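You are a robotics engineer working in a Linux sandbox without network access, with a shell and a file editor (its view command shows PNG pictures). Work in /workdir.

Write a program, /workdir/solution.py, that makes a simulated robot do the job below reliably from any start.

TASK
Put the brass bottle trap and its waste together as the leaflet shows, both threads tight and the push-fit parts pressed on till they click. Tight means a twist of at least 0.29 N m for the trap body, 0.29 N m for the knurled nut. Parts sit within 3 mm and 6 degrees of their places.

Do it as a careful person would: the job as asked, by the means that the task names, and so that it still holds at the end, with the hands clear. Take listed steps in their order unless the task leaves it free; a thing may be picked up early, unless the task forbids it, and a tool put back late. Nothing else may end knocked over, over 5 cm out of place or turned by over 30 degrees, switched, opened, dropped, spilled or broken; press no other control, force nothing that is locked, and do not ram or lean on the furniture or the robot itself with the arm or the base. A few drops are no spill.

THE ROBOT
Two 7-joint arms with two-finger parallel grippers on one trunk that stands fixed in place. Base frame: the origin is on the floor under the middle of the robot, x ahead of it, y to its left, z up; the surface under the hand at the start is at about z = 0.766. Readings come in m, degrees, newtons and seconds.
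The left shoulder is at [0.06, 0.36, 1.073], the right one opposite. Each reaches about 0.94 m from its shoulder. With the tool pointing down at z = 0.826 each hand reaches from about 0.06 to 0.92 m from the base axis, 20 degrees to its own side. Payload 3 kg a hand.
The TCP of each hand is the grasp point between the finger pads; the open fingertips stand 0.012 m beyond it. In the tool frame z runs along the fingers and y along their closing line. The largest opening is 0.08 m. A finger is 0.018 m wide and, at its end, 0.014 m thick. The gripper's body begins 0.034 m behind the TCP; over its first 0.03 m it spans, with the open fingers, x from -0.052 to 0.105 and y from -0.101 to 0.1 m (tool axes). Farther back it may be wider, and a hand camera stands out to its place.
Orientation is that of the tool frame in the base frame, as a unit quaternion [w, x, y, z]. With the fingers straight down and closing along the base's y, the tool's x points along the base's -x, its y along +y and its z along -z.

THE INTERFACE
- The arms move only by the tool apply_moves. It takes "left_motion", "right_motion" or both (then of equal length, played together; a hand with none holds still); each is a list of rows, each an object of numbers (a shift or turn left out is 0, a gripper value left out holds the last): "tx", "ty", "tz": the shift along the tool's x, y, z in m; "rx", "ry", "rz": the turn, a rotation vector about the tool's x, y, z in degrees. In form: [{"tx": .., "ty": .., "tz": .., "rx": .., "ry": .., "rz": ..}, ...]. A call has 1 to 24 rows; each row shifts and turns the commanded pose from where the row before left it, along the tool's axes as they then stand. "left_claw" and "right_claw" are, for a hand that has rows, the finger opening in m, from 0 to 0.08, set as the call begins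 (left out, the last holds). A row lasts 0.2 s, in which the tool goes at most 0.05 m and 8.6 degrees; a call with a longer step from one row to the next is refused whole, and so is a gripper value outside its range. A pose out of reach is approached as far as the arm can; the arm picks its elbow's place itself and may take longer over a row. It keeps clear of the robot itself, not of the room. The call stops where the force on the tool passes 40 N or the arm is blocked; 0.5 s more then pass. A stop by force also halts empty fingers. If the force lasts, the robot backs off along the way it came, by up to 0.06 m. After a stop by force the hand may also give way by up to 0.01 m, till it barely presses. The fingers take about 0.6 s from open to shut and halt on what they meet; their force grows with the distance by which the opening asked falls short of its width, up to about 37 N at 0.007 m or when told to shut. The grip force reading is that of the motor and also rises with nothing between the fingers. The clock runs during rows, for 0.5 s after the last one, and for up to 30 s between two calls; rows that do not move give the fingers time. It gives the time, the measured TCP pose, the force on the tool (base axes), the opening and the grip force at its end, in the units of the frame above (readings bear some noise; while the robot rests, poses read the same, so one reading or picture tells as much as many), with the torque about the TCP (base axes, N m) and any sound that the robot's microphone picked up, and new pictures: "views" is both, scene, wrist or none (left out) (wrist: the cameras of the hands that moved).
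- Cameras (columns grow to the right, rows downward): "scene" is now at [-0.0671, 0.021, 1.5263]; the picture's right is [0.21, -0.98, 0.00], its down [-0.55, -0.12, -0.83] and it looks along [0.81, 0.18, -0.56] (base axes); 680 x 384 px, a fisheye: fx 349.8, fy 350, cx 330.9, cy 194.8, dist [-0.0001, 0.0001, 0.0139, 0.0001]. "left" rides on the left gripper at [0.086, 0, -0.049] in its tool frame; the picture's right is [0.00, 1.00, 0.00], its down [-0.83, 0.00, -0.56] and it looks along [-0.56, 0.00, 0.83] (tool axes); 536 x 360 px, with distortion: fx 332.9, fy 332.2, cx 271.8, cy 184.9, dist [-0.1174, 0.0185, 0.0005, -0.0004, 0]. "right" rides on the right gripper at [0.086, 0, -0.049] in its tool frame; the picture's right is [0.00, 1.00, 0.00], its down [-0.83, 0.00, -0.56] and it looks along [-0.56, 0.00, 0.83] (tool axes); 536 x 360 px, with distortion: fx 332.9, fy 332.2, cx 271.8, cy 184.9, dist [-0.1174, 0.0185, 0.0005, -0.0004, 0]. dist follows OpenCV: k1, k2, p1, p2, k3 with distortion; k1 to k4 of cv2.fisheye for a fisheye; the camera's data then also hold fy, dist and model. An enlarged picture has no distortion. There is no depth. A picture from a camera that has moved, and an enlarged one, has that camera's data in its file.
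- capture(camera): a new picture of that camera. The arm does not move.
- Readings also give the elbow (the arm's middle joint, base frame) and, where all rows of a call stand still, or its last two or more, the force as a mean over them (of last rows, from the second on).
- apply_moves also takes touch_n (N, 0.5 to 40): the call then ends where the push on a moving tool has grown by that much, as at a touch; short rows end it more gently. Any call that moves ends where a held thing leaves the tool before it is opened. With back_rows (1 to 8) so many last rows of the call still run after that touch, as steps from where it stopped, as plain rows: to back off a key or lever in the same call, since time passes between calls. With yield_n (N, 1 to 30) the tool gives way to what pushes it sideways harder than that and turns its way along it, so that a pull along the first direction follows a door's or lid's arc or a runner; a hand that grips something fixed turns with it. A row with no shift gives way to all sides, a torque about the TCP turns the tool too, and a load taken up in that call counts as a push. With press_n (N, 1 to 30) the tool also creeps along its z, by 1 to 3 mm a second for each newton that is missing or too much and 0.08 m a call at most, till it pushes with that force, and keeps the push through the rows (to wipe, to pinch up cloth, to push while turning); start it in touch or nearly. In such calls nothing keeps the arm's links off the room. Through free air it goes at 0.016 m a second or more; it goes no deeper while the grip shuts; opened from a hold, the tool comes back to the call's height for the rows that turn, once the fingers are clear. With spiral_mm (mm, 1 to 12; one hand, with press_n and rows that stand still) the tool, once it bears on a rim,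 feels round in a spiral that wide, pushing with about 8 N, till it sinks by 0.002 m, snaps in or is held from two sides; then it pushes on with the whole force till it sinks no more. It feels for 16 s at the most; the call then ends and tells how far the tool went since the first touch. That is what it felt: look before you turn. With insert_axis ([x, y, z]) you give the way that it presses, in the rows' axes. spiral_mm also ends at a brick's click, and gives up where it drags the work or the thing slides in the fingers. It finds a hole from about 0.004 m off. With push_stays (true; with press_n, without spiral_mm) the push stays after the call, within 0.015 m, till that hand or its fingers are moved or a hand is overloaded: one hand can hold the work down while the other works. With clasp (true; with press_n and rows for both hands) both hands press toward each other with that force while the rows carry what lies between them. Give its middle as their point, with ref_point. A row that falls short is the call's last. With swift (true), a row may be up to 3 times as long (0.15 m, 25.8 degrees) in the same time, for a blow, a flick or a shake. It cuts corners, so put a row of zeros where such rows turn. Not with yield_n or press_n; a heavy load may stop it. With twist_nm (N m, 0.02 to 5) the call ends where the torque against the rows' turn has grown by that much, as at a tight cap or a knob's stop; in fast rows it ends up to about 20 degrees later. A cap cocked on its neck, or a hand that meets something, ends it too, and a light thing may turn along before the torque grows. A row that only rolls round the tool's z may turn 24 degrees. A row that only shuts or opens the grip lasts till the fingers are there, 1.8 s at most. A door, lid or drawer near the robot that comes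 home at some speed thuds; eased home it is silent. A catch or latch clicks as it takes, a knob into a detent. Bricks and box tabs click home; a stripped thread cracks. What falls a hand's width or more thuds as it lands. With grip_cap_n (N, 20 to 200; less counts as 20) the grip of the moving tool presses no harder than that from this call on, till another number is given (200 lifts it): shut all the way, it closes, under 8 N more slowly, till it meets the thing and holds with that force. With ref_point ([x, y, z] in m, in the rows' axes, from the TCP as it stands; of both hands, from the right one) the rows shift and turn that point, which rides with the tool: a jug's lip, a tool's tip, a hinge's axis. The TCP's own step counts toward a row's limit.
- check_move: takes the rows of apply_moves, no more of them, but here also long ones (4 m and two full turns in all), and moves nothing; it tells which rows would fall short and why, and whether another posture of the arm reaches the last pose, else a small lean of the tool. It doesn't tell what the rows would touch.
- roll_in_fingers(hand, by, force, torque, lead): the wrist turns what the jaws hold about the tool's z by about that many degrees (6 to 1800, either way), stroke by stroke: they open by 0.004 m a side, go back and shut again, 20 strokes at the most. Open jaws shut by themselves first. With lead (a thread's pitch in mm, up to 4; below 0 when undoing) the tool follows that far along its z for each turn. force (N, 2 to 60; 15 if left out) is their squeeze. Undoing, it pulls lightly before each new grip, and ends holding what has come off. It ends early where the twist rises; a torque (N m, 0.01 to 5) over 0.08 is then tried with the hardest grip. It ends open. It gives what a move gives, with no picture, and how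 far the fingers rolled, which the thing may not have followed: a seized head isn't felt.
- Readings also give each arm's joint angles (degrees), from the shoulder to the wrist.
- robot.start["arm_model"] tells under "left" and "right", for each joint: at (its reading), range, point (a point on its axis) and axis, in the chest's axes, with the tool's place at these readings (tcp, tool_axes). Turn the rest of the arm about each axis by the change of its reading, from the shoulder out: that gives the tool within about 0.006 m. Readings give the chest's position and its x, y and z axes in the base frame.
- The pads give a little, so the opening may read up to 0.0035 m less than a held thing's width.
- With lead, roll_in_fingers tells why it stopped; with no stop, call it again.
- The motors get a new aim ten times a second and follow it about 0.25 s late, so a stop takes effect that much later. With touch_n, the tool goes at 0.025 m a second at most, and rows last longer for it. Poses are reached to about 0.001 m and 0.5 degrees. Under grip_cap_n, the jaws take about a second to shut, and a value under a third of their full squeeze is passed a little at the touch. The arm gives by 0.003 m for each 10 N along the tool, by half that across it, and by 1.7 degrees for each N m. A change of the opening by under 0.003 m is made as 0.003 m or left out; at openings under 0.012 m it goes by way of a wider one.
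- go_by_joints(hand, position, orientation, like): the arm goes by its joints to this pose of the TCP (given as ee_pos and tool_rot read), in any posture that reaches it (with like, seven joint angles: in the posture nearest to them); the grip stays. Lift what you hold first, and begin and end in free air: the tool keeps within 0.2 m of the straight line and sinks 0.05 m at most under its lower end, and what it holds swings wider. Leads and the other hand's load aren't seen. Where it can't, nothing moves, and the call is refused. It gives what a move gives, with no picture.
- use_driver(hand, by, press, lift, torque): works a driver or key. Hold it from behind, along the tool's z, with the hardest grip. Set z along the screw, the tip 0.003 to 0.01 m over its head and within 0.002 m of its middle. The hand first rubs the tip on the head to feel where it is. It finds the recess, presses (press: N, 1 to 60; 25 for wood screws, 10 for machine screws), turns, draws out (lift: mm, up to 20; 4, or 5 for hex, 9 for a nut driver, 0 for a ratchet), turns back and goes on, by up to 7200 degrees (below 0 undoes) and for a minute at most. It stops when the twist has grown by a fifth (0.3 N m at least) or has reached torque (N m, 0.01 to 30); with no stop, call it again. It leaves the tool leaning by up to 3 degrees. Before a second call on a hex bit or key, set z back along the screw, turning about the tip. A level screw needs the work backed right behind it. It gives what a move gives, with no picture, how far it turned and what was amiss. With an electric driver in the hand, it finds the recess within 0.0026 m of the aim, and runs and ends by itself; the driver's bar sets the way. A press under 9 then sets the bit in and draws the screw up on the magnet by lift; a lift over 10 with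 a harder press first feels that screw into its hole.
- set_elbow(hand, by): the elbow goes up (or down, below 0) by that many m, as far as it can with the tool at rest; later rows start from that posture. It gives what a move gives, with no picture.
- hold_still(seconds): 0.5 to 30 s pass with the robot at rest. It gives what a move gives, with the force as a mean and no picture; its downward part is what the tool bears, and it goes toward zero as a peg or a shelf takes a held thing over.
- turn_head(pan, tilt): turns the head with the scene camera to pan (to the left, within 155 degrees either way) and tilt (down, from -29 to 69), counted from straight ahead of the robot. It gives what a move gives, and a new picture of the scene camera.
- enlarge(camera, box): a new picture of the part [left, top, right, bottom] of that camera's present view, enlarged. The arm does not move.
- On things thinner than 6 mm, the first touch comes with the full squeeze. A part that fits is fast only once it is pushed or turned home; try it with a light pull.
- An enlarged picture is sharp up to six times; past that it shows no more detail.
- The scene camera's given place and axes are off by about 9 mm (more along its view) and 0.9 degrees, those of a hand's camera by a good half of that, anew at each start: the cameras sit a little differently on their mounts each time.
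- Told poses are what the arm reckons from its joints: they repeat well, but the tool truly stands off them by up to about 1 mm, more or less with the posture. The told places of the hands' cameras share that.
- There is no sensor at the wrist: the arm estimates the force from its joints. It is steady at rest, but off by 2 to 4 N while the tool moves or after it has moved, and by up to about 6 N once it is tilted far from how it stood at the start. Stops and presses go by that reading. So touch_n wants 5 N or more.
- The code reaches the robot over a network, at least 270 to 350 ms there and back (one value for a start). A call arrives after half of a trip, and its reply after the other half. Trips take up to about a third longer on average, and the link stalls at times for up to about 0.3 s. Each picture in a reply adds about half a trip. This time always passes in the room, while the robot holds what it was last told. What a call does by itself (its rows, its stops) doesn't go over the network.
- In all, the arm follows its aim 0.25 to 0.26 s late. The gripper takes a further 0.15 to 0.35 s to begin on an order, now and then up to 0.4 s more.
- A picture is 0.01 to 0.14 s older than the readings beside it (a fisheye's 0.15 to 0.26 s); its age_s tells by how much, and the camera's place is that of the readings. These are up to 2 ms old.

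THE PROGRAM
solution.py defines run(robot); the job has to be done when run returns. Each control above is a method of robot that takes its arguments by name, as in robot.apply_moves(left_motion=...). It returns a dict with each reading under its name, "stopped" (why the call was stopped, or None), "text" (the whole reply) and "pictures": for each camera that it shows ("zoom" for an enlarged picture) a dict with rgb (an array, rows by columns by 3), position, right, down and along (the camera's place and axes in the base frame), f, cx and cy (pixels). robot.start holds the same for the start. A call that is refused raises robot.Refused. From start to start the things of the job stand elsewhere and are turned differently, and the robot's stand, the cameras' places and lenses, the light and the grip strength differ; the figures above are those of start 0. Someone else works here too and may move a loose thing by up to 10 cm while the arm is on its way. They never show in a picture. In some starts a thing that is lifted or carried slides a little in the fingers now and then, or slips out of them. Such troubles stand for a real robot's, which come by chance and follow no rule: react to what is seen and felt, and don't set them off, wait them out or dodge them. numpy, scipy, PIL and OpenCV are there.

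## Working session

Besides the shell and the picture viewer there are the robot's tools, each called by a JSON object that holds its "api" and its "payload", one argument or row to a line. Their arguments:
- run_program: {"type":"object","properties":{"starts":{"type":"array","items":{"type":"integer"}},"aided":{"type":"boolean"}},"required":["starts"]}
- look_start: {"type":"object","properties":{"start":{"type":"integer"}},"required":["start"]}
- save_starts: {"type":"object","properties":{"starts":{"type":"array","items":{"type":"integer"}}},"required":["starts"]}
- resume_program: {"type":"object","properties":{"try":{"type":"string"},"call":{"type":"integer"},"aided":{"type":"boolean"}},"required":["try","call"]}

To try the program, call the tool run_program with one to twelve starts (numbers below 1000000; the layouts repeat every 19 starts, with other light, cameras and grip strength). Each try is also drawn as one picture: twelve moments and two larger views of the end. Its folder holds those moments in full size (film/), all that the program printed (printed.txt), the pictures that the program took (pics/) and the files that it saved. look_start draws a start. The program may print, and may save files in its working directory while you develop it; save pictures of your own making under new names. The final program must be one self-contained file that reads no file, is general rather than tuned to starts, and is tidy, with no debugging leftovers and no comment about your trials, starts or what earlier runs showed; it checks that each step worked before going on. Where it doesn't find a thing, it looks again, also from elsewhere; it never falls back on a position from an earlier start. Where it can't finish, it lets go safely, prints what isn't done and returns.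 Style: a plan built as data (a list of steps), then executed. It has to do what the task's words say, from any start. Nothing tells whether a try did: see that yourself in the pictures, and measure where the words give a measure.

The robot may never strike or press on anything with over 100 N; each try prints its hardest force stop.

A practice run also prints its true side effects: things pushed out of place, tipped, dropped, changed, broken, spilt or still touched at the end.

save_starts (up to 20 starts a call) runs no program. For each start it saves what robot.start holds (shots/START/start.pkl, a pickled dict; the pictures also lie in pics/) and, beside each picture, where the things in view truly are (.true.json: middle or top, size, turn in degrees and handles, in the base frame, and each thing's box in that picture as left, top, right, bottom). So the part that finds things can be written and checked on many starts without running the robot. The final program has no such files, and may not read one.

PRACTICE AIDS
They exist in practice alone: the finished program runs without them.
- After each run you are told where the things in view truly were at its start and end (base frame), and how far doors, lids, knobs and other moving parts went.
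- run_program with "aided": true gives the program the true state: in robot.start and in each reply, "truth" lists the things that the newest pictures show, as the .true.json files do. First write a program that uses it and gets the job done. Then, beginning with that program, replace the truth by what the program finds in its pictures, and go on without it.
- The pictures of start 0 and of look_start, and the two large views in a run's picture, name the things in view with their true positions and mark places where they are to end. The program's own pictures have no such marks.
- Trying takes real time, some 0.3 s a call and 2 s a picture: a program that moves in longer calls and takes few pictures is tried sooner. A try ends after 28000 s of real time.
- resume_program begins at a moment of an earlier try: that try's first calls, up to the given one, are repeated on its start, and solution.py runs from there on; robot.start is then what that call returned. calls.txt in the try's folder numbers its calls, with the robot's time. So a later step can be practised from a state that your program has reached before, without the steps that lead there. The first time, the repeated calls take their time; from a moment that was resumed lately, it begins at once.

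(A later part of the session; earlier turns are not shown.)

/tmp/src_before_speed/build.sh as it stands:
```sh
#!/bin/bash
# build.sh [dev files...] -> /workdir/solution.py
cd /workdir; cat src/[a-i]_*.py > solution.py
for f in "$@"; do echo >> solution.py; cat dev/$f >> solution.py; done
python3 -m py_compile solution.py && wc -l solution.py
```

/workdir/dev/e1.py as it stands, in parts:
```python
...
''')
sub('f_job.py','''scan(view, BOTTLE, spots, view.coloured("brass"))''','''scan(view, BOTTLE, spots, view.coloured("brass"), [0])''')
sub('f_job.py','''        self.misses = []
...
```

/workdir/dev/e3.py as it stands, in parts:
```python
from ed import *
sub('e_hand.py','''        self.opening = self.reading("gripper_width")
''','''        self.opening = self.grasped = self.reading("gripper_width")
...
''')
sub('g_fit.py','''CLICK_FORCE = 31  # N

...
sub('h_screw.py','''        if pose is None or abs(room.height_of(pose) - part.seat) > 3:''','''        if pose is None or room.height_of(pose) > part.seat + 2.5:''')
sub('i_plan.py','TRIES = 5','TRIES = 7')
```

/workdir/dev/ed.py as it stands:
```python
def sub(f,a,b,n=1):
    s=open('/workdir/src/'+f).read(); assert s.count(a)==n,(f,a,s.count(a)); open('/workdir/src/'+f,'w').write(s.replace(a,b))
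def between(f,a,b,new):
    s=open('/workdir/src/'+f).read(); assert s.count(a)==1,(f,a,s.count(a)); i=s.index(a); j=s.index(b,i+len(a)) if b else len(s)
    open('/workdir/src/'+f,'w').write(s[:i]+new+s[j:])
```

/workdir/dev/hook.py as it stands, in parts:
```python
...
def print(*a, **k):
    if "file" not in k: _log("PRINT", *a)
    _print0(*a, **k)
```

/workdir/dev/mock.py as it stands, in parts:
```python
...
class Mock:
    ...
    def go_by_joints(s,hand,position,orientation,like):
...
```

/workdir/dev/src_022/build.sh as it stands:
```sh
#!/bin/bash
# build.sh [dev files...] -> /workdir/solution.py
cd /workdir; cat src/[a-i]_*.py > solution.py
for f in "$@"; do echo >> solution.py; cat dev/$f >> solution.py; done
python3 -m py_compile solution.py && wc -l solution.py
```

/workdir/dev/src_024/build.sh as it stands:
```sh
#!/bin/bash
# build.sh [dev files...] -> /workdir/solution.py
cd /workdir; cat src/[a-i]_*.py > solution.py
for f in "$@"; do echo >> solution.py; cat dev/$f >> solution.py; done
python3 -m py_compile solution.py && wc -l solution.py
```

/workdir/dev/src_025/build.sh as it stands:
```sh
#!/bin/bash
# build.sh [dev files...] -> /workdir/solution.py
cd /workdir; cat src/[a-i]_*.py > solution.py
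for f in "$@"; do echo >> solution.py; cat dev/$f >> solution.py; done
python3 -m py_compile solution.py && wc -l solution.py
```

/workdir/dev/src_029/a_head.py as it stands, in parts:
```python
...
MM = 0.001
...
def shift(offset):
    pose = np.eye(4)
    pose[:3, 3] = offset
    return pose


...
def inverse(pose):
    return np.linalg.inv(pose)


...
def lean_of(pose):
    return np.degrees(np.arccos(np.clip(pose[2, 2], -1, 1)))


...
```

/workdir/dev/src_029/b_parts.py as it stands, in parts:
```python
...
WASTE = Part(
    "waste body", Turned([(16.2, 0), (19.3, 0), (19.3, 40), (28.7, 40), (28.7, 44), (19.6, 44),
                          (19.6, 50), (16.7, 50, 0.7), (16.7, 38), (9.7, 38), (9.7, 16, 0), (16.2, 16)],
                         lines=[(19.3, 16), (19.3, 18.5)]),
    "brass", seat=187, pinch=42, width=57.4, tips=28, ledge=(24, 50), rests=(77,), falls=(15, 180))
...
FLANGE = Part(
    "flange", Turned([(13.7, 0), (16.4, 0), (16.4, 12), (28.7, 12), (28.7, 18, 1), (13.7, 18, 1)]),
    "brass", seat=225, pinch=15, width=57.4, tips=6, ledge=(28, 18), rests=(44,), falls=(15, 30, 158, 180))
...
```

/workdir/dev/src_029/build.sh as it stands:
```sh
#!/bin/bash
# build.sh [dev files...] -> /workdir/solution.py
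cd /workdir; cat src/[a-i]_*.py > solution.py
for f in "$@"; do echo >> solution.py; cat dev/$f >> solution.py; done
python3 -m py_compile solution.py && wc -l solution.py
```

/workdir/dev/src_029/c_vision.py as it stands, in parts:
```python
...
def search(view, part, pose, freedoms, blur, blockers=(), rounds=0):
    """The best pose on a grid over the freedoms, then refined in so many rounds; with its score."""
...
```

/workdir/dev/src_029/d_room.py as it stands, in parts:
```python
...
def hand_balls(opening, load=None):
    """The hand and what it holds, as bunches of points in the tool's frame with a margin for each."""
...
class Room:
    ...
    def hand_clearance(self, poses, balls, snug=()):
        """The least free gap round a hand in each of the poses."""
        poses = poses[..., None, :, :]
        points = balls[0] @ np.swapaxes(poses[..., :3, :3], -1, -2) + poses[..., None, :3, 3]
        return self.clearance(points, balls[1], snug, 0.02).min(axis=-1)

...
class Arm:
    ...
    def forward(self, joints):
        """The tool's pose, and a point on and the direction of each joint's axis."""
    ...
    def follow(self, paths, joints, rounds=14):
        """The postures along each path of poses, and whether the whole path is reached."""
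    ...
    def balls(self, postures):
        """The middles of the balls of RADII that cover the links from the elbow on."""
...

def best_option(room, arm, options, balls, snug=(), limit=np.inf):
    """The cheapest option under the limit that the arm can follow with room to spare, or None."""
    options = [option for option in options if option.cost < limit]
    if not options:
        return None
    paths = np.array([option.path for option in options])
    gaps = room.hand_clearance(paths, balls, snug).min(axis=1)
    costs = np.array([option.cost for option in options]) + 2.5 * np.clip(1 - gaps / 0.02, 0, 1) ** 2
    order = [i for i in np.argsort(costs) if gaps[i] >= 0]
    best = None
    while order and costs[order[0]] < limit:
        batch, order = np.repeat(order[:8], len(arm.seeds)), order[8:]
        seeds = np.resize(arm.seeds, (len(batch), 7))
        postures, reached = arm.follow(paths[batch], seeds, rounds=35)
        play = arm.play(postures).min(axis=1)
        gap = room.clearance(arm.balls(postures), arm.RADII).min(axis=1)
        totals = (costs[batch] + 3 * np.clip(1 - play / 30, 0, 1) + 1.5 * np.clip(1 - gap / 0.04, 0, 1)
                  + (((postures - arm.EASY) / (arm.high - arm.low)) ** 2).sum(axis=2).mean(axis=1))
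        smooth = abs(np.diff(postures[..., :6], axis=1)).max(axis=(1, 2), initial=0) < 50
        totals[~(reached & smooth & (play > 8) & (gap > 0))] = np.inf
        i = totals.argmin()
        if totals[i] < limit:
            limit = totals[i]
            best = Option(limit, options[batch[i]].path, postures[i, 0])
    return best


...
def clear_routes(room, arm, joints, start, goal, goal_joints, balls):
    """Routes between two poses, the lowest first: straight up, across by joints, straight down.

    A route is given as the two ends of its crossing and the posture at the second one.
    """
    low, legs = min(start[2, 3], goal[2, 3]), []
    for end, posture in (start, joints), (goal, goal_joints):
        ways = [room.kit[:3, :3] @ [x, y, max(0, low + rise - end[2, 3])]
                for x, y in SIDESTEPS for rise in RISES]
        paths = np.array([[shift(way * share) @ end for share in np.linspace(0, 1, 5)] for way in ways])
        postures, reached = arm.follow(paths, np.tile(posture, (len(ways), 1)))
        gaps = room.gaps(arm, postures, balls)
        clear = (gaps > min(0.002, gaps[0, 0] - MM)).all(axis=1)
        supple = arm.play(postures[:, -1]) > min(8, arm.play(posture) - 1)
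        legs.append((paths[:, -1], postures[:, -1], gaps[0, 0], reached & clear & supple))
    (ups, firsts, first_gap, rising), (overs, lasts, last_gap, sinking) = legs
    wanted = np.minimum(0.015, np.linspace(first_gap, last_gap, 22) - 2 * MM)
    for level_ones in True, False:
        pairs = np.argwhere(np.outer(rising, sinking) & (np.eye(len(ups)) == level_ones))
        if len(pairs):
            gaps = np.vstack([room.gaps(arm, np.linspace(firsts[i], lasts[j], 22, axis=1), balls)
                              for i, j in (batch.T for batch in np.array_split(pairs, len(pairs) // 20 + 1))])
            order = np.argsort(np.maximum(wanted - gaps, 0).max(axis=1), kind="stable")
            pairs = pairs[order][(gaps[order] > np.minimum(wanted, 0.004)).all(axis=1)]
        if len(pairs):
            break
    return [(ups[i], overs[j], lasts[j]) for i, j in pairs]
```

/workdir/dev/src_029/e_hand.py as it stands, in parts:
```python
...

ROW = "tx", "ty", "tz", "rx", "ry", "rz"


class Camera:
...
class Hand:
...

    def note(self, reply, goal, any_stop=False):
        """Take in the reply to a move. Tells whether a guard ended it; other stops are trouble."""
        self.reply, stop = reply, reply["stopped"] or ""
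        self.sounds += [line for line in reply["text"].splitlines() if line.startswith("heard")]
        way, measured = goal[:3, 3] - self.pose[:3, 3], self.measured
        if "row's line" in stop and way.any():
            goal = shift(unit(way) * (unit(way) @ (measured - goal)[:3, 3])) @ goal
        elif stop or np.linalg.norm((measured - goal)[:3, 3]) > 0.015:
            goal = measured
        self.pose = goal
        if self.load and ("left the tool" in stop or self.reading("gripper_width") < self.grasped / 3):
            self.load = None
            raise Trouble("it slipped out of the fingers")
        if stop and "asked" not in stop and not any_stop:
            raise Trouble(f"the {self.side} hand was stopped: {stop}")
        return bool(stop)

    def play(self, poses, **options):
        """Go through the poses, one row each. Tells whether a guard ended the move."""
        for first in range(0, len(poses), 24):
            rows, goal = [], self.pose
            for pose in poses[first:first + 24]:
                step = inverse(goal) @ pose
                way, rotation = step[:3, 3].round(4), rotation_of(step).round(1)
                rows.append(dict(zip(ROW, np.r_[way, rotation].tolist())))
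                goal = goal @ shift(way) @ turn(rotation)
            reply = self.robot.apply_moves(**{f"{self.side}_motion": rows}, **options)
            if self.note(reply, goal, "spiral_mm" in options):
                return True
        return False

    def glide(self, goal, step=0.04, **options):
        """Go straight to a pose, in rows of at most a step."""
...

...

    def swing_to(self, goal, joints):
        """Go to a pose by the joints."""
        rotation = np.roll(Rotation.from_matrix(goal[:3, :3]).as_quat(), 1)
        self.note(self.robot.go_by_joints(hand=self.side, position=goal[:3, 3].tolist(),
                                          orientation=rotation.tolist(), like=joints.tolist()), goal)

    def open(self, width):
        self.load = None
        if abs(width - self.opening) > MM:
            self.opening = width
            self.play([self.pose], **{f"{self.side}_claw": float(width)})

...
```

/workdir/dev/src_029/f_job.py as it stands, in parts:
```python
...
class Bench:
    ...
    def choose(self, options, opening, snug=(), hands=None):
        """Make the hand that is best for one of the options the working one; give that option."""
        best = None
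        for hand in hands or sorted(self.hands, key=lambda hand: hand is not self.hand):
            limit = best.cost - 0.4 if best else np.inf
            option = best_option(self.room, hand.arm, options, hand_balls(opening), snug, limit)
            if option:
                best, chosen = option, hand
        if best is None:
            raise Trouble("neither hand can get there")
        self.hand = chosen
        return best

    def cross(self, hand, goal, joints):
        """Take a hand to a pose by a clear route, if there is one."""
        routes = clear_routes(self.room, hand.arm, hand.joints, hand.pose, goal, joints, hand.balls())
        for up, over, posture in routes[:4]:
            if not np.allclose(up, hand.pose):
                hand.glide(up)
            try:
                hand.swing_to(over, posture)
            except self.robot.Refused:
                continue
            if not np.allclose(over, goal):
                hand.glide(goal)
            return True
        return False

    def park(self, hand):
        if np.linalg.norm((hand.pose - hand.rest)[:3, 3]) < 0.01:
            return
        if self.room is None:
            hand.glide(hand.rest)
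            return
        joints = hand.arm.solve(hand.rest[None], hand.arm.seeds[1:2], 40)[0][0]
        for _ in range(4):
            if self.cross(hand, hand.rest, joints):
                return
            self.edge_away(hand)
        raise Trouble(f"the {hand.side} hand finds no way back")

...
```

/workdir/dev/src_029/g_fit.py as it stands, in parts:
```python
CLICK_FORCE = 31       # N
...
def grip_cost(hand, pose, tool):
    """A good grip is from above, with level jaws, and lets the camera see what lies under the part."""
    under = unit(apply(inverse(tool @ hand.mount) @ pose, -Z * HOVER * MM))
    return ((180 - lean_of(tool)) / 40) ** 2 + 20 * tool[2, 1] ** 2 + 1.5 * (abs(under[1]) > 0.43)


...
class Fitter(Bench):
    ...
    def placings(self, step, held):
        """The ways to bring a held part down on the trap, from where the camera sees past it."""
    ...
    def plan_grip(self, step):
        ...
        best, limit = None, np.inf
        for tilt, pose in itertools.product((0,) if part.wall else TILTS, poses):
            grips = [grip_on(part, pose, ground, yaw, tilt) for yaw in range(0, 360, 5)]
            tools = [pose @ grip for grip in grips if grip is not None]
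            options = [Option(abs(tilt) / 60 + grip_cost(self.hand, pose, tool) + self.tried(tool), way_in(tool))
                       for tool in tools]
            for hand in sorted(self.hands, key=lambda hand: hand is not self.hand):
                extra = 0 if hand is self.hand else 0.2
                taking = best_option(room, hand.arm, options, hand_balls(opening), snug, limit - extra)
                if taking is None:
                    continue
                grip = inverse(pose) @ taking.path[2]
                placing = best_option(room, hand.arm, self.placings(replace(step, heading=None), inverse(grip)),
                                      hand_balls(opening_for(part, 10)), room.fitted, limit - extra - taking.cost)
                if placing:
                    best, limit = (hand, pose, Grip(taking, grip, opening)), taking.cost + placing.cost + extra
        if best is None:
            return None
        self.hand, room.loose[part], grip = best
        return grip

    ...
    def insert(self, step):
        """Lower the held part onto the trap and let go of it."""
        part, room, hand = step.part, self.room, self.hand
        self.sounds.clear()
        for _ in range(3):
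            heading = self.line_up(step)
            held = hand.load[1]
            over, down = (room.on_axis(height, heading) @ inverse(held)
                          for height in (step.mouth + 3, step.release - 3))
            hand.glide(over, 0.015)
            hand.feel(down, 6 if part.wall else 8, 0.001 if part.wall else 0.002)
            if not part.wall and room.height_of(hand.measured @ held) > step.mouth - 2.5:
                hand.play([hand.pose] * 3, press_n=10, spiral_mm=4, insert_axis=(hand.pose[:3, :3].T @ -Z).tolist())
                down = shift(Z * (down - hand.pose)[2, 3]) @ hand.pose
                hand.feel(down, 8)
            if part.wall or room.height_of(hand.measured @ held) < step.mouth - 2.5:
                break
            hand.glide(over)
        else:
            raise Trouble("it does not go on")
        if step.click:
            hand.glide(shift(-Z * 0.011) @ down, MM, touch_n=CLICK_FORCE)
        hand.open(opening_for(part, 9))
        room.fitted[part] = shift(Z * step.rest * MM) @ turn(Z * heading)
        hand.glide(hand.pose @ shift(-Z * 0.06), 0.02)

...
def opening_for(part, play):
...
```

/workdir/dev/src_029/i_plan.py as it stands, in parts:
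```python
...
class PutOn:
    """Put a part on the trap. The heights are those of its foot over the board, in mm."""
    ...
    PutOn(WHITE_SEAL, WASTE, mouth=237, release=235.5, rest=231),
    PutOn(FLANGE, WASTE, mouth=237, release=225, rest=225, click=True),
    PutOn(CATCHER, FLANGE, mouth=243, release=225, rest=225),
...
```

{"api": "resume_program", "payload": {
  "try": "029_start217",
  "call": 334,
  "aided": true
}}

```text
start 217: the program ran to its end; ended at 807 s after 3 calls; force stops 0; side effects: trap basket is still touched; picture: runs/030_start217/film.png
truly, at the start (base frame, m): black seal middle [0.578, 0.21, 0.785], turned -90.0 degrees; inlet tube middle [0.808, 0.185, 0.83], turned -90.0 degrees; blue washer middle [0.655, 0.22, 0.786], turned -90.0 degrees; white seal middle [0.583, -0.14, 0.786], turned -90.0 degrees; hair catcher middle [0.668, -0.04, 0.793], turned -90.0 degrees; trap body middle [0.733, 0.224, 0.808], turned -90.0 degrees; knurled nut middle [0.67, -0.115, 0.784], turned -90.0 degrees; waste body middle [0.583, -0.05, 0.8], turned -90.0 degrees; waste flange middle [0.583, -0.23, 0.784], turned -90.0 degrees; waste dome middle [0.67, -0.205, 0.783], turned -90.0 degrees; wad of toilet paper middle [0.58, 0.338, 0.783], turned 8.0 degrees; wad of toilet paper middle [0.674, 0.328, 0.785], turned 121.0 degrees; lid middle [0.65, 0.41, 0.814], turned -90.0 degrees; face cream jar middle [0.65, 0.41, 0.791], turned -90.0 degrees; trap bottle middle [0.633, 0.075, 0.816], turned -90.0 degrees; toothbrush middle [0.57, 0.48, 0.774], turned 92.0 degrees
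truly, at the end (base frame, m): black seal middle [0.633, 0.075, 0.843], turned -110.0 degrees; inlet tube middle [0.632, 0.075, 0.923], turned -72.0 degrees; blue washer middle [0.632, 0.075, 0.915], turned 165.0 degrees; white seal middle [0.632, 0.074, 1.01], turned -155.0 degrees; hair catcher middle [0.522, 0.018, 1.071], turned -159.0 degrees; trap body middle [0.632, 0.059, 0.879], turned -91.0 degrees; knurled nut middle [0.632, 0.075, 0.912], turned -63.0 degrees; waste body middle [0.632, 0.074, 0.988], turned -111.0 degrees; waste flange middle [0.632, 0.074, 1.01], turned -79.0 degrees; waste dome middle [0.67, -0.205, 0.783], turned -90.0 degrees; trap bottle middle [0.632, 0.075, 0.816], turned -90.0 degrees; bottle trap leaflet middle [0.784, -0.085, 0.923], turned -90.0 degrees; bottle trap board middle [0.688, -0.005, 0.779], turned -90.0 degrees; toothbrush middle [0.57, 0.48, 0.774], turned 92.0 degrees; wad of toilet paper middle [0.58, 0.338, 0.783], turned 8.0 degrees; lid middle [0.65, 0.41, 0.814], turned -90.0 degrees
before [('inlet tube', [0.632, 0.074, 0.923], 0), ('waste flange', [0.632, 0.074, 1.009], 0), ('trap bottle', [0.632, 0.074, 0.816], 0)]
clock: 806.1
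left_ee_pos: [0.3301, 0.4103, 1.0798]
left_tool_rot: [0.0, 0.001, 1.0, 0.001]
left_wrist_force: [1.2, -1.7, -0.7]
left_moment: [0.24, 0.05, 0.01]
left_gripper_width: 0.0489
left_grip_force: 0.0
left_joint angles: [-0.6, -53.8, -8.6, 161.3, -7.3, 72.4, -3.6]
left_elbow: [-0.147, 0.3698, 1.325]
right_ee_pos: [0.5203, 0.0179, 1.0892]
right_tool_rot: [0.051, 0.915, -0.122, 0.381]
right_wrist_force: [0.3, 1.9, 2.5]
right_moment: [-0.2, 0.28, 0.11]
right_gripper_width: 0.0111
right_grip_force: 29.3
right_joint angles: [8.8, 0.3, 38.4, 123.3, -57.4, 48.5, -80.7]
right_elbow: [0.1178, -0.299, 1.389]
chest position: [0.0, -0.0001, 1.073]
chest axes: [[1.0, 0.0, -0.0001], [0.0, 1.0, -0.0001], [0.0001, 0.0001, 1.0]]
head pan, tilt: [6.4, 49.7]
heard: pop
after [('inlet tube', [0.632, 0.075, 0.923], 0), ('waste flange', [0.632, 0.074, 1.01], 0), ('trap bottle', [0.632, 0.075, 0.816], 0)]
```

```bash
cd /workdir; src/build.sh hook.py; grep -h "go_by" runs/029_start21[3-6]/log.txt | head -3 | cut -c1-200; python3 - <<'E'
import re,glob,numpy as np
# size of the joint swings in the last batch
big=[]
for f in sorted(glob.glob('/workdir/runs/029_start*/log.txt')):
    last={}
    for l in open(f):
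        m=re.search(r'^\s*(\d+)\s+(\d+)\s+(apply|go_by) ([lr]) .*?\[\s*([-\d. ]+)\] y.* q \[([-\d ]+)\]',l)
        if m:
            q=np.array(m[6].split(),float);h=m[4]
            if m[3]=='go_by' and h in last: big.append((abs(q-last[h]).max(),abs(q-last[h])[:6].max()))
            last[h]=q
big=np.array(big);print(len(big),np.histogram(big[:,0],[0,20,40,60,90,120,180,400])[0],np.histogram(big[:,1],[0,20,40,60,90,120,180,400])[0])
E
```

```text
1974 solution.py
   5    21     go_by r 0  [544.7  82.9 980.4] y0.0 l0.0 F [-1.9, -0.3, 0.8] M [-0.06, -0.12, -0.1] w80.0 q [ 14  27  33  99 -17  58  53]  
   7    24     go_by r 0  [589.1  80.7 929.4] y-39.9 l0.3 F [-0.5, -2.5, 0.5] M [0.1, -0.03, 0.02] w80.0 q [34 33  7 93 -4 54 82]  
   9    28     go_by r 0  [589.   81.3 930. ] y59.9 l0.1 F [-1.6, 0.6, -0.4] M [-0.15, -0.16, 0.03] w80.0 q [ 34  33   7  93  -4  54 -18]  
346 [ 50  58  61 104  63   9   1] [107  89  39  73  34   3   1]
```

```bash
cd /workdir; python3 - <<'E'
import sys; sys.path.insert(0,'dev')
from ed import *
# staged swings
between('e_hand.py','''    def swing_to(self, goal, joints):''','''    def open(self''','''    def swing_to(self, goal, joints):
        """Go to a pose by the joints, in stages so short that the arm keeps to the way that was checked."""
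        count = int((abs(joints - self.joints) / STAGE).max()) + 1
        postures = np.linspace(self.joints, joints, count + 1)[1:]
        for pose, posture in zip([*self.arm.forward(postures)[0][:-1], goal], postures):
            rotation = np.roll(Rotation.from_matrix(pose[:3, :3]).as_quat(), 1)
            self.note(self.robot.go_by_joints(hand=self.side, position=pose[:3, 3].tolist(),
                                              orientation=rotation.tolist(), like=posture.tolist()), pose)

''')
sub('e_hand.py','''ROW = "tx", "ty", "tz", "rx", "ry", "rz"
''','''ROW = "tx", "ty", "tz", "rx", "ry", "rz"
STAGE = 50, 60, 45, 60, 35, 50, 150  # the most that each joint turns in one call
''')
sub('e_hand.py','''self.note(reply, goal, "spiral_mm" in options)''','''self.note(reply, goal, "spiral_mm" in options or "touch_n" in options)''')
sub('e_hand.py','''def note(self, reply, goal, any_stop=False):''','''def note(self, reply, goal, guarded=False):''')
sub('e_hand.py','''if stop and "asked" not in stop and not any_stop:''','''if stop and not guarded:''')
between('f_job.py','''        routes = clear_routes(self.room''','''    def park(self''','''        for choice in range(4):
            routes = clear_routes(self.room, hand.arm, hand.joints, hand.pose, goal, joints, hand.balls())
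            if choice >= len(routes):
                break
            up, over, posture = routes[choice]
            if not np.allclose(up, hand.pose):
                hand.glide(up)
            with suppress(self.robot.Refused):
                hand.swing_to(over, posture)
                if not np.allclose(over, goal):
                    hand.glide(goal)
                return True
        return False

''')
# posture travel cost
sub('d_room.py','def best_option(room, arm, options, balls, snug=(), limit=np.inf):','def best_option(room, arm, joints, options, balls, snug=(), limit=np.inf):')
sub('d_room.py','''    """The cheapest option under the limit that the arm can follow with room to spare, or None."""''',
 '''    """The cheapest option under the limit that the arm, now at joints, can follow with room to spare, or None."""''')
sub('d_room.py','''    best = None
    while order and costs[order[0]] < limit:
        batch, order = np.repeat(order[:8], len(arm.seeds)), order[8:]
        seeds = np.resize(arm.seeds, (len(batch), 7))
        postures, reached = arm.follow(paths[batch], seeds, rounds=35)
''','''    best, seeds = None, np.vstack([joints, arm.seeds])
    while order and costs[order[0]] < limit:
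        batch, order = np.repeat(order[:8], len(seeds)), order[8:]
        postures, reached = arm.follow(paths[batch], np.resize(seeds, (len(batch), 7)), rounds=35)
''')
sub('d_room.py','''.sum(axis=2).mean(axis=1))
''','''.sum(axis=2).mean(axis=1)
                  + (((postures[:, 0] - joints)[:, [2, 4]] / 150) ** 2).sum(axis=1))
''')
sub('d_room.py','snug, 0.02).min(axis=-1)','snug, 0.025).min(axis=-1)')
sub('d_room.py','wanted = np.minimum(0.015,','wanted = np.minimum(0.022,')
sub('f_job.py','best_option(self.room, hand.arm, options,','best_option(self.room, hand.arm, hand.joints, options,')
sub('g_fit.py','''taking = best_option(room, hand.arm, options, hand_balls(opening), snug, limit - extra)''','''taking = best_option(room, hand.arm, hand.joints, options, hand_balls(opening), snug, limit - extra)''')
sub('g_fit.py','''                placing = best_option(room, hand.arm, self.placings(replace(step, heading=None), inverse(grip)),
                                      hand_balls(opening_for(part, 10)), room.fitted, limit - extra - taking.cost)
''','''                placings = self.placings(replace(step, heading=None), inverse(grip))
                placing = best_option(room, hand.arm, taking.joints, placings, hand_balls(opening_for(part, 10)),
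                                      room.fitted, limit - extra - taking.cost)
''')
# flange: let go before the fingertips reach the seal
sub('g_fit.py','''        if step.click:
            hand.glide(shift(-Z * 0.011) @ down, MM, touch_n=CLICK_FORCE)
''','''        if step.click and step.release == step.rest:
            hand.glide(shift(-Z * 0.011) @ down, MM, touch_n=CLICK_FORCE - 3)
''')
sub('i_plan.py','PutOn(FLANGE, WASTE, mouth=237, release=225,','PutOn(FLANGE, WASTE, mouth=237, release=234.5,')
E
cat dev/mock.py | head -120
```

```text
"""crude local stand-in for the simulator: python3 mock.py START [move=PART] [slip=PART]"""
import sys,pickle,time,json
src=open('/workdir/solution.py').read()
exec(compile(src,'/workdir/solution.py','exec'),globals())
np.set_printoptions(precision=3,suppress=True,linewidth=200)
BB={(0,2):(.583,.125),(1,4,10):(.583,.075),(3,):(.583,-.025),(5,11):(.683,.025),(6,12):(.683,.125),(7,13,16):(.583,.025),(8,14,17):(.633,.075),(9,15,18):(.683,.075)}
HOME={BLACK_SEAL:(-.055,.135),WASHER:(.022,.145),BODY:(.1,.1645),TUBE:(.175,.11),CATCHER:(.035,-.115),NUT:(.037,-.19),WASTE:(-.05,-.125),WHITE_SEAL:(-.05,-.215),FLANGE:(-.05,-.305),DOME:(.037,-.28)}
COL={'brass':(200,150,50),'blue':(40,80,170),'white':(235,235,235),'dark':(45,45,45)}
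class Mock:
    class Refused(Exception): pass
    def __init__(s,n,opts):
        s.start=st=pickle.load(open(f'/workdir/shots/{n}/start.pkl','rb'));s.B=np.r_[[v for k,v in BB.items() if n%19 in k][0],.775];s.opts=opts
        s.P={p:shift(s.B+[*xy,p.pedestal*MM])@turn(Z*-90) for p,xy in HOME.items()};s.P[BOTTLE]=shift(s.B)
        if n%19==1: s.P[CATCHER]=shift([.432,.1,.766])@CATCHER.resting(108,float(opts.get('h',178)))
        if n%19==2: s.P[TUBE]=shift([.428,.088,.766])@TUBE.resting(90,float(opts.get('h',0)))
        if 'dome31' in opts: s.P[DOME]=shift(s.B+[.035,-.27,0])@DOME.resting(31,float(opts['dome31']))
        s.H={h:Hand(s,h,[]) for h in('left','right')};s.pose={h:s.H[h].measured for h in s.H};s.q={h:s.H[h].joints for h in s.H};s.w={h:.08 for h in s.H};s.held={h:None for h in s.H}
        s.head=camera_pose(st['pictures']['scene']);s.t=0;s.n=0;s.on=set();s.turned={BODY:0,NUT:0};s.M=0;s.rng=np.random.default_rng(n)
        s.err={c:shift(s.rng.normal(0,.003,3))@turn(s.rng.normal(0,.3,3)) for c in('left','right','scene')}
        s.room=Room(shift(s.B));s.worst=1
    def reply(s,stop=None,text=''):
        r=dict(stopped=stop,text=text,clock=s.t,pictures={});s.n+=1
        for h in s.H:
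            r.update({h+'_ee_pos':s.pose[h][:3,3].round(4).tolist(),h+'_tool_rot':np.roll(Rotation.from_matrix(s.pose[h][:3,:3]).as_quat(),1).tolist(),h+'_gripper_width':s.w[h],h+'_joint angles':s.q[h].tolist(),h+'_moment':[0,0,s.M],h+'_wrist_force':[0,0,0],h+'_grip_force':0})
        return r
    def pic(s,T,**k): return dict(position=T[:3,3],right=T[:3,0],down=T[:3,1],along=T[:3,2],**k)
    def turn_head(s,pan,tilt):
        s.head=shift([-.077,0,1.503])@turn(Z*pan)@turn(Y*tilt)@np.array([[0,0,1,0],[-1,0,0,0],[0,-1,0,0],[0,0,0,1.]]);r=s.reply();r['pictures']['scene']=s.pic(s.head);s.t+=2;return r
    def enlarge(s,camera,box):
        L=s.start['pictures'][camera];T=s.head if camera=='scene' else s.pose[camera]@s.H[camera].mount
        c=np.array([(u,v) for u in(box[0],box[2]) for v in(box[1],box[3])],float);d=np.array([[box[0]-L['cx'],box[1]-L['cy']],[box[2]-L['cx'],box[3]-L['cy']]])/L['f']
        if camera=='scene': d=np.tan(d)
        W=L['rgb'].shape[1];f=W/(d[1]-d[0]).max();size=((d[1]-d[0])*f).astype(int);cc=-d[0]*f;C=inverse(T@s.err[camera]);im=np.full((size[1]*2,size[0]*2,3),170,np.uint8)
        def px(P): l=apply(C,P);return (2*(cc+f*l[...,:2]/np.maximum(l[...,2:],.01))+.5)*8,l
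        def top(b,col): cv2.fillConvexPoly(im,px(s.B+np.array([[b.low[0],b.low[1],b.high[2]],[b.low[0],b.high[1],b.high[2]],b.high,[b.high[0],b.low[1],b.high[2]]]))[0].clip(-1e6,1e6).astype(np.int32),col,shift=3)
        top(BOARD,(190,150,105));top(STAND,(70,70,72));Q=[]
        for p,T_ in s.P.items():
            for sh,pose in p.solids(T_):
                if sh is STAND: continue
                sec=[a+(b-a)*i/k for a,b in zip(sh.section,np.roll(sh.section,-1,0)) for k in[int(np.linalg.norm(b-a)/.004)+1] for i in range(k)];sec=np.array(sec+sec[:1]);an=np.linspace(0,2*np.pi,41)
                G=apply(pose,np.stack([sec[:,:1]*np.cos(an),sec[:,:1]*np.sin(an),sec[:,1:]+0*an],-1));q=np.stack([G[:-1,:-1],G[:-1,1:],G[1:,1:],G[1:,:-1]],2).reshape(-1,4,3)
                nn=unit(np.cross(q[:,2]-q[:,0],q[:,3]-q[:,1])+1e-15);u,l=px(q);ok=(l[...,2].min(1)>.02)&((nn*(T[:3,3]-q[:,0])).sum(1)>0)
                Q+=[(-np.linalg.norm(l[i].mean(0)),u[i],np.array(COL[p.colour])*(.72+.28*nn[i]@unit(np.array([-.3,.2,1])))*(.5+.5*(nn[i,2]>.5))**.6) for i in np.nonzero(ok)[0]]
        for _,u,col in sorted(Q,key=lambda a:a[0]): cv2.fillConvexPoly(im,u.clip(-1e6,1e6).astype(np.int32),col.tolist(),shift=3)
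        im=cv2.resize(im,tuple(size),interpolation=cv2.INTER_AREA);im=(im*[1,.97,.9]+s.rng.normal(0,1,im.shape)).clip(0,255).astype(np.uint8)
        s.t+=.5;s.n+=1;return dict(pictures={'zoom':s.pic(T,rgb=im,f=f,cx=cc[0],cy=cc[1])})
    def check(s,h,what):
        s.room.loose={p:T for p,T in s.P.items() if not(s.held[h] and p is s.held[h][0]) and p is not BOTTLE}
        g=s.room.hand_clearance(s.pose[h][None],hand_balls(s.w[h]),list(s.P))[0];a=s.room.clearance(s.H[h].arm.balls(s.q[h][None]),Arm.RADII)[0]
        if min(g+.0035,a+.005)<0 or s.H[h].arm.play(s.q[h])<4: print('  !! %s hand %.1f arm %.1f play %.0f'%(what,g*1e3,a*1e3,s.H[h].arm.play(s.q[h])),s.pose[h][:3,3]-s.B)
    def go_by_joints(s,hand,position,orientation,like):
        h=hand;T=shift(position);T[:3,:3]=Rotation.from_quat(np.roll(orientation,-1)).as_matrix();s.pose[h]=T;q,ok=s.H[h].arm.solve(T[None],np.array([like]),10);assert ok[0];s.q[h]=q[0];s.t+=3.2;s.carry(h);s.check(h,'gj');return s.reply(s.slip(h))
    def carry(s,h):
        if s.held[h]: s.P[s.held[h][0]]=s.pose[h]@s.held[h][1]
    def slip(s,h):
        if s.held[h] and s.opts.get('slip')==s.held[h][0].name and s.pose[h][2,3]>.9:
            p=s.held[h][0];del s.opts['slip'];s.held[h]=None;s.w[h]=0;s.P[p]=shift(s.B+[-.16,-.1,-.009])@p.resting((p.rests+(0,))[0],float(s.opts.get('h',40)));return 'the held thing left the tool'
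        if s.held[h] and s.opts.get('slide')==s.held[h][0].name and s.pose[h][2,3]>.9:
            del s.opts['slide'];s.held[h]=(s.held[h][0],shift([.002,0,.003])@turn(Y*9)@s.held[h][1]);s.carry(h)
    def apply_moves(s,**k):
        h='left' if 'left_motion' in k else 'right';rows=k[h+'_motion'];assert 0<len(rows)<25;text='';stop=None;s.t+=.9
        if h+'_claw' in k:
            w=k[h+'_claw'];s.t+=.6;s.M=0
            if s.held[h] and w>0:
                p=s.held[h][0];s.held[h]=None;T=s.P[p];off=np.linalg.norm((T[:3,3]-s.B)[:2])
                if off<.01 and p not in s.on:
                    print('  mock: released',p.name,'off %.2f lean %.1f z %.1f'%(off*1e3,lean_of(T),(T[2,3]-.775)*1e3));s.on.add(p);text='heard: snap'
                    rest=[t.rest for t in PLAN if isinstance(t,PutOn) and t.part is p][0];s.P[p]=shift(s.B+Z*rest*MM)@turn(Z*heading_of(T[:3,0]))
                    if s.opts.get('cock')==p.name: s.P[p]=shift(Z*.009)@s.P[p]@turn(Y*-12);s.cocked=(p,rest)
            s.w[h]=w
            if w==0:
                if apply(inverse(s.P[TUBE]),s.pose[h][:3,3])[2]<.03 and lean_of(s.P[TUBE])>45: s.P[TUBE]=s.P[TUBE]@turn(X*180,TUBE.shape.centre)
                for p,T in s.P.items():
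                    l=apply(inverse(T),s.pose[h][:3,3]);r=np.hypot(*l[:2])
                    if p.width and abs(r-p.wall*MM)<.009 and -.002<l[2]-p.pinch*MM<.013 and not(p in s.on and p not in s.turned):
                        s.w[h]=p.width*MM-.0007;rel=inverse(s.pose[h])@T;dy=apply(rel,Z*p.pinch*MM)[1]-p.wall*MM
                        s.held[h]=(p,shift(-Y*dy*(p not in s.on))@rel)
                        if p not in s.on: print('  mock: gripped',p.name,h,'dy %.2f'%(dy*1e3),'tool lean %.0f'%(180-lean_of(s.pose[h])),'q',s.q[h].round())
        for r in rows:
            v=np.array([r[a] for a in ROW]);roll=abs(v[3:5]).max()<.01
            if np.linalg.norm(v[:3])>.05 or np.linalg.norm(v[3:])>(24 if roll else 8.6): raise s.Refused('row too long %s'%v)
            T=s.pose[h]@shift(v[:3])@turn(v[3:]);s.t+=.2;tip=apply(T,Z*.012)-s.B
            if 'touch_n' in k:
                lack=0
                if len(s.on)==0 and np.hypot(*tip[:2])<.03: lack=.083-tip[2]
                elif not s.held[h] and s.w[h]<.024 and tip[2]<.0113 and any(p.wall and np.linalg.norm(T[:2,3]-P[:2,3])<.03 and P[2,3]>.78 for p,P in s.P.items()): lack=.0113-tip[2]
                if s.held[h] and np.hypot(*((T@s.held[h][1])[:2,3]-s.B[:2]))<.01:
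                    st=[t for t in PLAN if isinstance(t,PutOn) and t.part is s.held[h][0]][0];lack=(st.release if st.part.wall else st.rest)*MM+.775-(T@s.held[h][1])[2,3]
                if not s.held[h] and s.w[h]<.05 and k['touch_n']>11:
                    if hasattr(s,'cocked'): s.P[s.cocked[0]]=shift(s.B+Z*s.cocked[1]*MM)
                    lack=max([p.highest(s.P[p]) for p in s.on if p is not TUBE],default=0)-.775-tip[2]
                if lack>0 and T[2,3]<s.pose[h][2,3]: T=shift(Z*lack)@T;stop="as was asked; row's line"
            if s.held[h] and s.held[h][0] in s.on and s.held[h][0] in s.turned:
                p=s.held[h][0];d=-rotation_of(T@inverse(s.pose[h]))[2];s.turned[p]+=d;s.M=min(.55,max(0,.1+.055*(s.turned[p]-1090)))
                s.P[p]=shift(-Z*d*.002/360)@s.P[p]@turn(-Z*d)
                if s.M>k.get('twist_nm',9): stop='the torque grew by the amount asked'
                s.pose[h]=T
            else: s.pose[h]=T;s.carry(h)
            q,ok=s.H[h].arm.solve(T[None],s.q[h][None],5);s.q[h]=q[0]
            if not ok[0]: print('  !! out of reach',T[:3,3])
            if s.t>9: s.check(h,'row')
            m=s.opts.get('move')
            for p in s.P:
                if p.name==m and np.linalg.norm(p.middle(s.P[p])-T[:3,3])<.07: s.P[p]=shift([-.035,.03,0]-Z*p.pedestal*MM)@s.P[p];del s.opts['move'];print('  mock: moved')
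            stop=stop or s.slip(h)
            if stop: break
        return s.reply(stop,text)
if __name__=='__main__':
    m=Mock(int(sys.argv[1]),dict(a.replace('_',' ').split('=') for a in sys.argv[2:]));t0=time.time()
    _a=attempt
    def attempt(p,step):
        r=_a(p,step);print('%-50s'%step.words,r,'sim %.0f calls %d cpu %.0f'%(m.t,m.n,time.time()-t0),'kit',(p.room.kit[:3,3]-m.B)*1e3 if p.room else '',flush=True);return r
    run(m);print(m.turned)if 0 else print('turned',list(m.turned.values()),'body heading',heading_of(m.P[BODY][:3,0]))
```

```bash
cd /workdir; src/build.sh; cd dev; (timeout 560 python3 mock.py 8 > /tmp/m8.txt 2>&1 &  timeout 560 python3 mock.py 1 > /tmp/m1.txt 2>&1; wait); cut -c1-150 /tmp/m8.txt; grep -v "mock: rel" /tmp/m1.txt | cut -c1-150
```

```text
1851 solution.py
find the bottle                                    True sim 7 calls 4 cpu 9 kit [10.148  3.893 -9.8  ]
measure the bottle's place                         True sim 59 calls 29 cpu 37 kit [-0.007  0.1   -0.4  ]
find the parts                                     True sim 69 calls 36 cpu 80 kit [-0.007  0.1   -0.4  ]
  mock: gripped black seal left dy 0.14 tool lean 0 q [ 19.  26.  -0. 130.   0.  24. -12.]
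  mock: released black seal off 0.62 lean 0.4 z 81.5
put the black seal on the bottle                   True sim 103 calls 58 cpu 95 kit [-0.042 -0.01  -0.4  ]
  mock: gripped trap body left dy -0.12 tool lean 0 q [ 27.  42. -19.  95.  18.  46. -35.]
  mock: released trap body off 0.27 lean 0.5 z 77.0
put the trap body on the bottle                    True sim 131 calls 77 cpu 117 kit [ 0.339 -0.038 -0.4  ]
screw the trap body tight                          True sim 222 calls 119 cpu 131 kit [ 0.302  0.105 -0.4  ]
  mock: gripped inlet tube left dy 0.02 tool lean 15 q [ 42.  62. -50.  71.  63.  67. -92.]
  mock: released inlet tube off 0.22 lean 0.2 z 93.0
put the inlet tube on the trap body                True sim 264 calls 142 cpu 151 kit [-0.1   -0.444 -0.4  ]
  mock: gripped blue washer left dy -0.07 tool lean 0 q [ 28.  36. -15. 112.  16.  33.  57.]
  mock: released blue washer off 0.17 lean 0.7 z 163.0
put the blue washer on the inlet tube              True sim 299 calls 161 cpu 172 kit [ 0.291 -0.195 -0.4  ]
  mock: gripped knurled nut right dy -0.08 tool lean 0 q [ 21.  42.   0. 101.  -1.  37.   7.]
  mock: released knurled nut off 0.46 lean 0.2 z 161.0
put the knurled nut on the inlet tube              True sim 338 calls 182 cpu 197 kit [-0.129 -0.076 -0.4  ]
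screw the knurled nut tight                        True sim 514 calls 262 cpu 231 kit [ 0.006  0.455 -0.4  ]
  mock: gripped waste body right dy -0.15 tool lean 15 q [ 25.  30.   5. 124.   1.  11. -12.]
  mock: released waste body off 0.09 lean 0.3 z 187.0
put the waste body on the inlet tube till it clicks True sim 555 calls 285 cpu 254 kit [-0.402 -0.293 -0.4  ]
  mock: gripped white seal right dy 0.02 tool lean 0 q [ 14.  32.   7. 119.  -7.  30. -49.]
  mock: released white seal off 0.62 lean 0.5 z 235.5
put the white seal on the waste body               True sim 588 calls 307 cpu 274 kit [-0.031  0.066 -0.4  ]
  mock: gripped flange right dy -0.12 tool lean 0 q [  9.  27.   4. 128.  -5.  24. -18.]
  mock: released flange off 0.14 lean 0.1 z 231.5
put the flange on the waste body till it clicks    True sim 616 calls 325 cpu 293 kit [-0.028  0.198 -0.4  ]
  mock: gripped hair catcher right dy -0.08 tool lean 0 q [24. 44.  4. 94. -5. 42. 55.]
  mock: released hair catcher off 0.12 lean 0.7 z 225.0
put the hair catcher on the flange                 True sim 650 calls 346 cpu 310 kit [ 0.053  0.245 -0.4  ]
  mock: gripped dome right dy -0.08 tool lean 15 q [ 10.  36.   3. 119.  -7.  10.   4.]
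  mock: released dome off 0.30 lean 0.0 z 251.0
put the dome on the hair catcher till it clicks    True sim 681 calls 366 cpu 325 kit [-0.031 -0.023 -0.4  ]
take the hands clear                               True sim 688 calls 368 cpu 326 kit [-0.031 -0.023 -0.4  ]
The trap is put together.
turned [np.float64(1100.7), np.float64(1100.5526877773934)] body heading -102.69191976521044
find the bottle                                    True sim 8 calls 4 cpu 8 kit [ 4.56  -1.499 -9.8  ]
measure the bottle's place                         True sim 59 calls 29 cpu 37 kit [-0.053  0.08  -0.4  ]
find the parts                                     True sim 70 calls 36 cpu 77 kit [-0.053  0.08  -0.4  ]
  mock: gripped black seal left dy 0.01 tool lean 0 q [ 24.  21.  -3. 139.   3.  20. -12.]
put the black seal on the bottle                   True sim 103 calls 58 cpu 95 kit [-0.049  0.    -0.4  ]
  mock: gripped trap body left dy -0.18 tool lean 0 q [ 34.  36. -24. 107.  21.  41. -37.]
put the trap body on the bottle                    True sim 132 calls 77 cpu 117 kit [ 0.211 -0.132 -0.4  ]
screw the trap body tight                          True sim 223 calls 119 cpu 131 kit [ 0.26 -0.06 -0.4 ]
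  mock: gripped inlet tube left dy -0.04 tool lean 15 q [ 38.  46. -33.  89.  48.  53. -91.]
put the inlet tube on the trap body                True sim 265 calls 142 cpu 149 kit [-0.28  -0.311 -0.4  ]
  mock: gripped blue washer left dy -0.13 tool lean 0 q [ 21.  30.  -6. 124.   7.  27.  65.]
put the blue washer on the inlet tube              True sim 301 calls 162 cpu 171 kit [ 0.3  -0.12 -0.4 ]
  mock: gripped knurled nut right dy -0.10 tool lean 0 q [ 23.  36.   0. 113.  -0.  32.  19.]
put the knurled nut on the inlet tube              True sim 341 calls 183 cpu 198 kit [ 0.02   0.213 -0.4  ]
screw the knurled nut tight                        True sim 513 calls 262 cpu 227 kit [ 0.024  0.492 -0.4  ]
  mock: gripped waste body right dy -0.20 tool lean 15 q [ 19.  26.  14. 132.   7.   9. -37.]
put the waste body on the inlet tube till it clicks True sim 555 calls 285 cpu 250 kit [-0.126  0.039 -0.4  ]
  mock: gripped white seal right dy -0.00 tool lean 0 q [ 12.  27.  11. 128. -11.  26. -48.]
put the white seal on the waste body               True sim 586 calls 306 cpu 271 kit [-0.014  0.046 -0.4  ]
  mock: gripped flange right dy -0.14 tool lean 0 q [  8.  22.   6. 138.  -7.  20. -20.]
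put the flange on the waste body till it clicks    True sim 614 calls 324 cpu 288 kit [-0.125  0.243 -0.4  ]
  mock: gripped hair catcher right dy -0.04 tool lean 18 q [ 12.  43.  41. 118. -77.  40. -69.]
put the hair catcher on the flange                 True sim 675 calls 353 cpu 303 kit [ 0.187 -0.183 -0.4  ]
  mock: gripped dome left dy -0.07 tool lean 15 q [ 45.  64.   3.  62. -21.  48.  70.]
put the dome on the hair catcher till it clicks    True sim 704 calls 372 cpu 321 kit [ 0.071 -0.075 -0.4  ]
take the hands clear                               True sim 707 calls 373 cpu 322 kit [ 0.071 -0.075 -0.4  ]
The trap is put together.
turned [np.float64(1100.7), np.float64(1100.5526877773934)] body heading -102.9207571289529
```

```bash
cd /workdir; cat > dev/grips.py <<'E'
import re,glob,sys
for f in sorted(glob.glob('/workdir/runs/%s/log.txt'%sys.argv[1])):
    out=[];want=None
    for l in open(f):
        if '=====' in l: want=l.split('=====')[1].split()[3] if ' put ' in l else None
        m=re.search(r"apply ([lr]) 1 \{'grip_cap_n.*\] y(\S+) l(\S+) .* q \[([-\d ]+)\]",l)
        if m and want: q=m[4].split();out.append('%s:%s y%.0f t%.0f q5,6=%s,%s'%(want[:5],m[1],float(m[2]),float(m[3]),q[4],q[5]))
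    print(f.split('/')[3][-3:],int(f.split('/')[3].split('start')[1])%19,' | '.join(o for o in out if len(sys.argv)<3 or o[:3] in sys.argv[2]))
E
python3 dev/grips.py '02[569]_start*' inl,was,hai,dom
```

```text
200 10 inlet:l y-75 t15 q5,6=39,49 | waste:r y60 t15 q5,6=5,10 | hair:l y-135 t45 q5,6=-66,64 | dome:r y5 t0 q5,6=1,29
201 11 inlet:l y-70 t15 q5,6=42,68 | waste:r y60 t15 q5,6=6,18 | hair:r y-25 t0 q5,6=-9,46 | dome:r y15 t15 q5,6=12,15
202 12 inlet:l y-75 t15 q5,6=44,68 | waste:r y60 t15 q5,6=2,21 | hair:l y-135 t45 q5,6=-75,66 | dome:r y20 t15 q5,6=8,18
203 13 inlet:l y-85 t15 q5,6=59,62 | waste:r y60 t15 q5,6=19,8 | hair:r y-25 t0 q5,6=1,34 | dome:r y-0 t0 q5,6=3,27
204 14 inlet:l y-75 t15 q5,6=57,64 | waste:r y60 t15 q5,6=2,14 | hair:r y-20 t0 q5,6=0,42 | dome:r y15 t15 q5,6=11,10
205 15 inlet:l y-75 t15 q5,6=43,68 | waste:r y60 t15 q5,6=5,19 | hair:r y-25 t0 q5,6=1,50 | dome:r y15 t15 q5,6=9,17
206 16 inlet:l y-70 t15 q5,6=45,50 | waste:r y60 t15 q5,6=18,8 | hair:r y80 t15 q5,6=19,14 | dome:r y15 t0 q5,6=2,27
207 17 inlet:l y-75 t15 q5,6=57,63 | inlet:l y-75 t15 q5,6=56,63 | waste:r y35 t15 q5,6=2,17 | hair:r y45 t30 q5,6=-1,-1 | dome:r y5 t0 q5,6=1,34
208 18 inlet:l y-75 t15 q5,6=42,67 | waste:r y60 t15 q5,6=2,19 | hair:r y-25 t0 q5,6=0,49 | dome:r y15 t15 q5,6=12,17
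209 0 inlet:l y-75 t15 q5,6=45,52 | waste:r y60 t15 q5,6=-6,11 | hair:r y-25 t0 q5,6=7,40 | dome:r y5 t0 q5,6=8,30
210 1 inlet:l y-75 t15 q5,6=45,52 | waste:r y60 t15 q5,6=8,9 | hair:r y178 t18 q5,6=-77,40 | dome:r y0 t0 q5,6=2,28
211 2 inlet:r y-179 t22 q5,6=-83,39 | waste:r y60 t15 q5,6=-6,12 | hair:r y-25 t0 q5,6=7,40 | dome:r y15 t15 q5,6=7,7
212 3 inlet:l y-75 t15 q5,6=59,60 | waste:r y-70 t15 q5,6=32,29 | hair:r y-25 t0 q5,6=-20,34 | dome:r y15 t15 q5,6=12,4
213 4 inlet:l y-75 t15 q5,6=45,51 | waste:r y60 t15 q5,6=1,9 | hair:r y-25 t0 q5,6=2,37 | dome:r y15 t15 q5,6=8,5
214 5 inlet:l y-70 t15 q5,6=43,68 | waste:r y55 t15 q5,6=14,17 | hair:r y-25 t0 q5,6=-3,46 | dome:r y0 t0 q5,6=4,38
215 6 inlet:l y-75 t13 q5,6=55,71 | waste:r y60 t15 q5,6=2,21 | hair:l y-135 t45 q5,6=-75,66 | dome:r y15 t15 q5,6=4,18
216 7 inlet:l y-85 t15 q5,6=58,62 | waste:r y60 t15 q5,6=16,8 | hair:r y-25 t0 q5,6=2,34 | dome:r y15 t15 q5,6=10,4
217 8 inlet:l y-80 t15 q5,6=56,65 | waste:r y60 t15 q5,6=2,14 | hair:r y-135 t45 q5,6=123,13 | dome:r y0 t0 q5,6=1,34
218 9 inlet:l y-80 t15 q5,6=42,70 | waste:r y60 t15 q5,6=6,19 | hair:r y-20 t0 q5,6=-4,49 | dome:r y15 t15 q5,6=10,16 | dome:r y-20 t15 q5,6=2,27
219 10 inlet:l y-75 t15 q5,6=38,49 | waste:r y60 t15 q5,6=6,9 | hair:l y-135 t45 q5,6=-66,65 | hair:r y-25 t0 q5,6=2,37 | dome:r y15 t0 q5,6=1,29
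220 11 inlet:l y-75 t14 q5,6=40,70 | waste:r y55 t15 q5,6=26,18 | hair:r y-25 t0 q5,6=-2,46 | dome:r y15 t15 q5,6=13,15
```

```bash
cd /workdir; python3 - <<'E'
import sys; sys.path.insert(0,'dev')
from ed import *
sub('g_fit.py','((180 - lean_of(tool)) / 40) ** 2','((180 - lean_of(tool)) / 35) ** 2')
E
src/build.sh hook.py; rm -rf dev/src_031; cp -r src dev/src_031
```

```text
1980 solution.py
```

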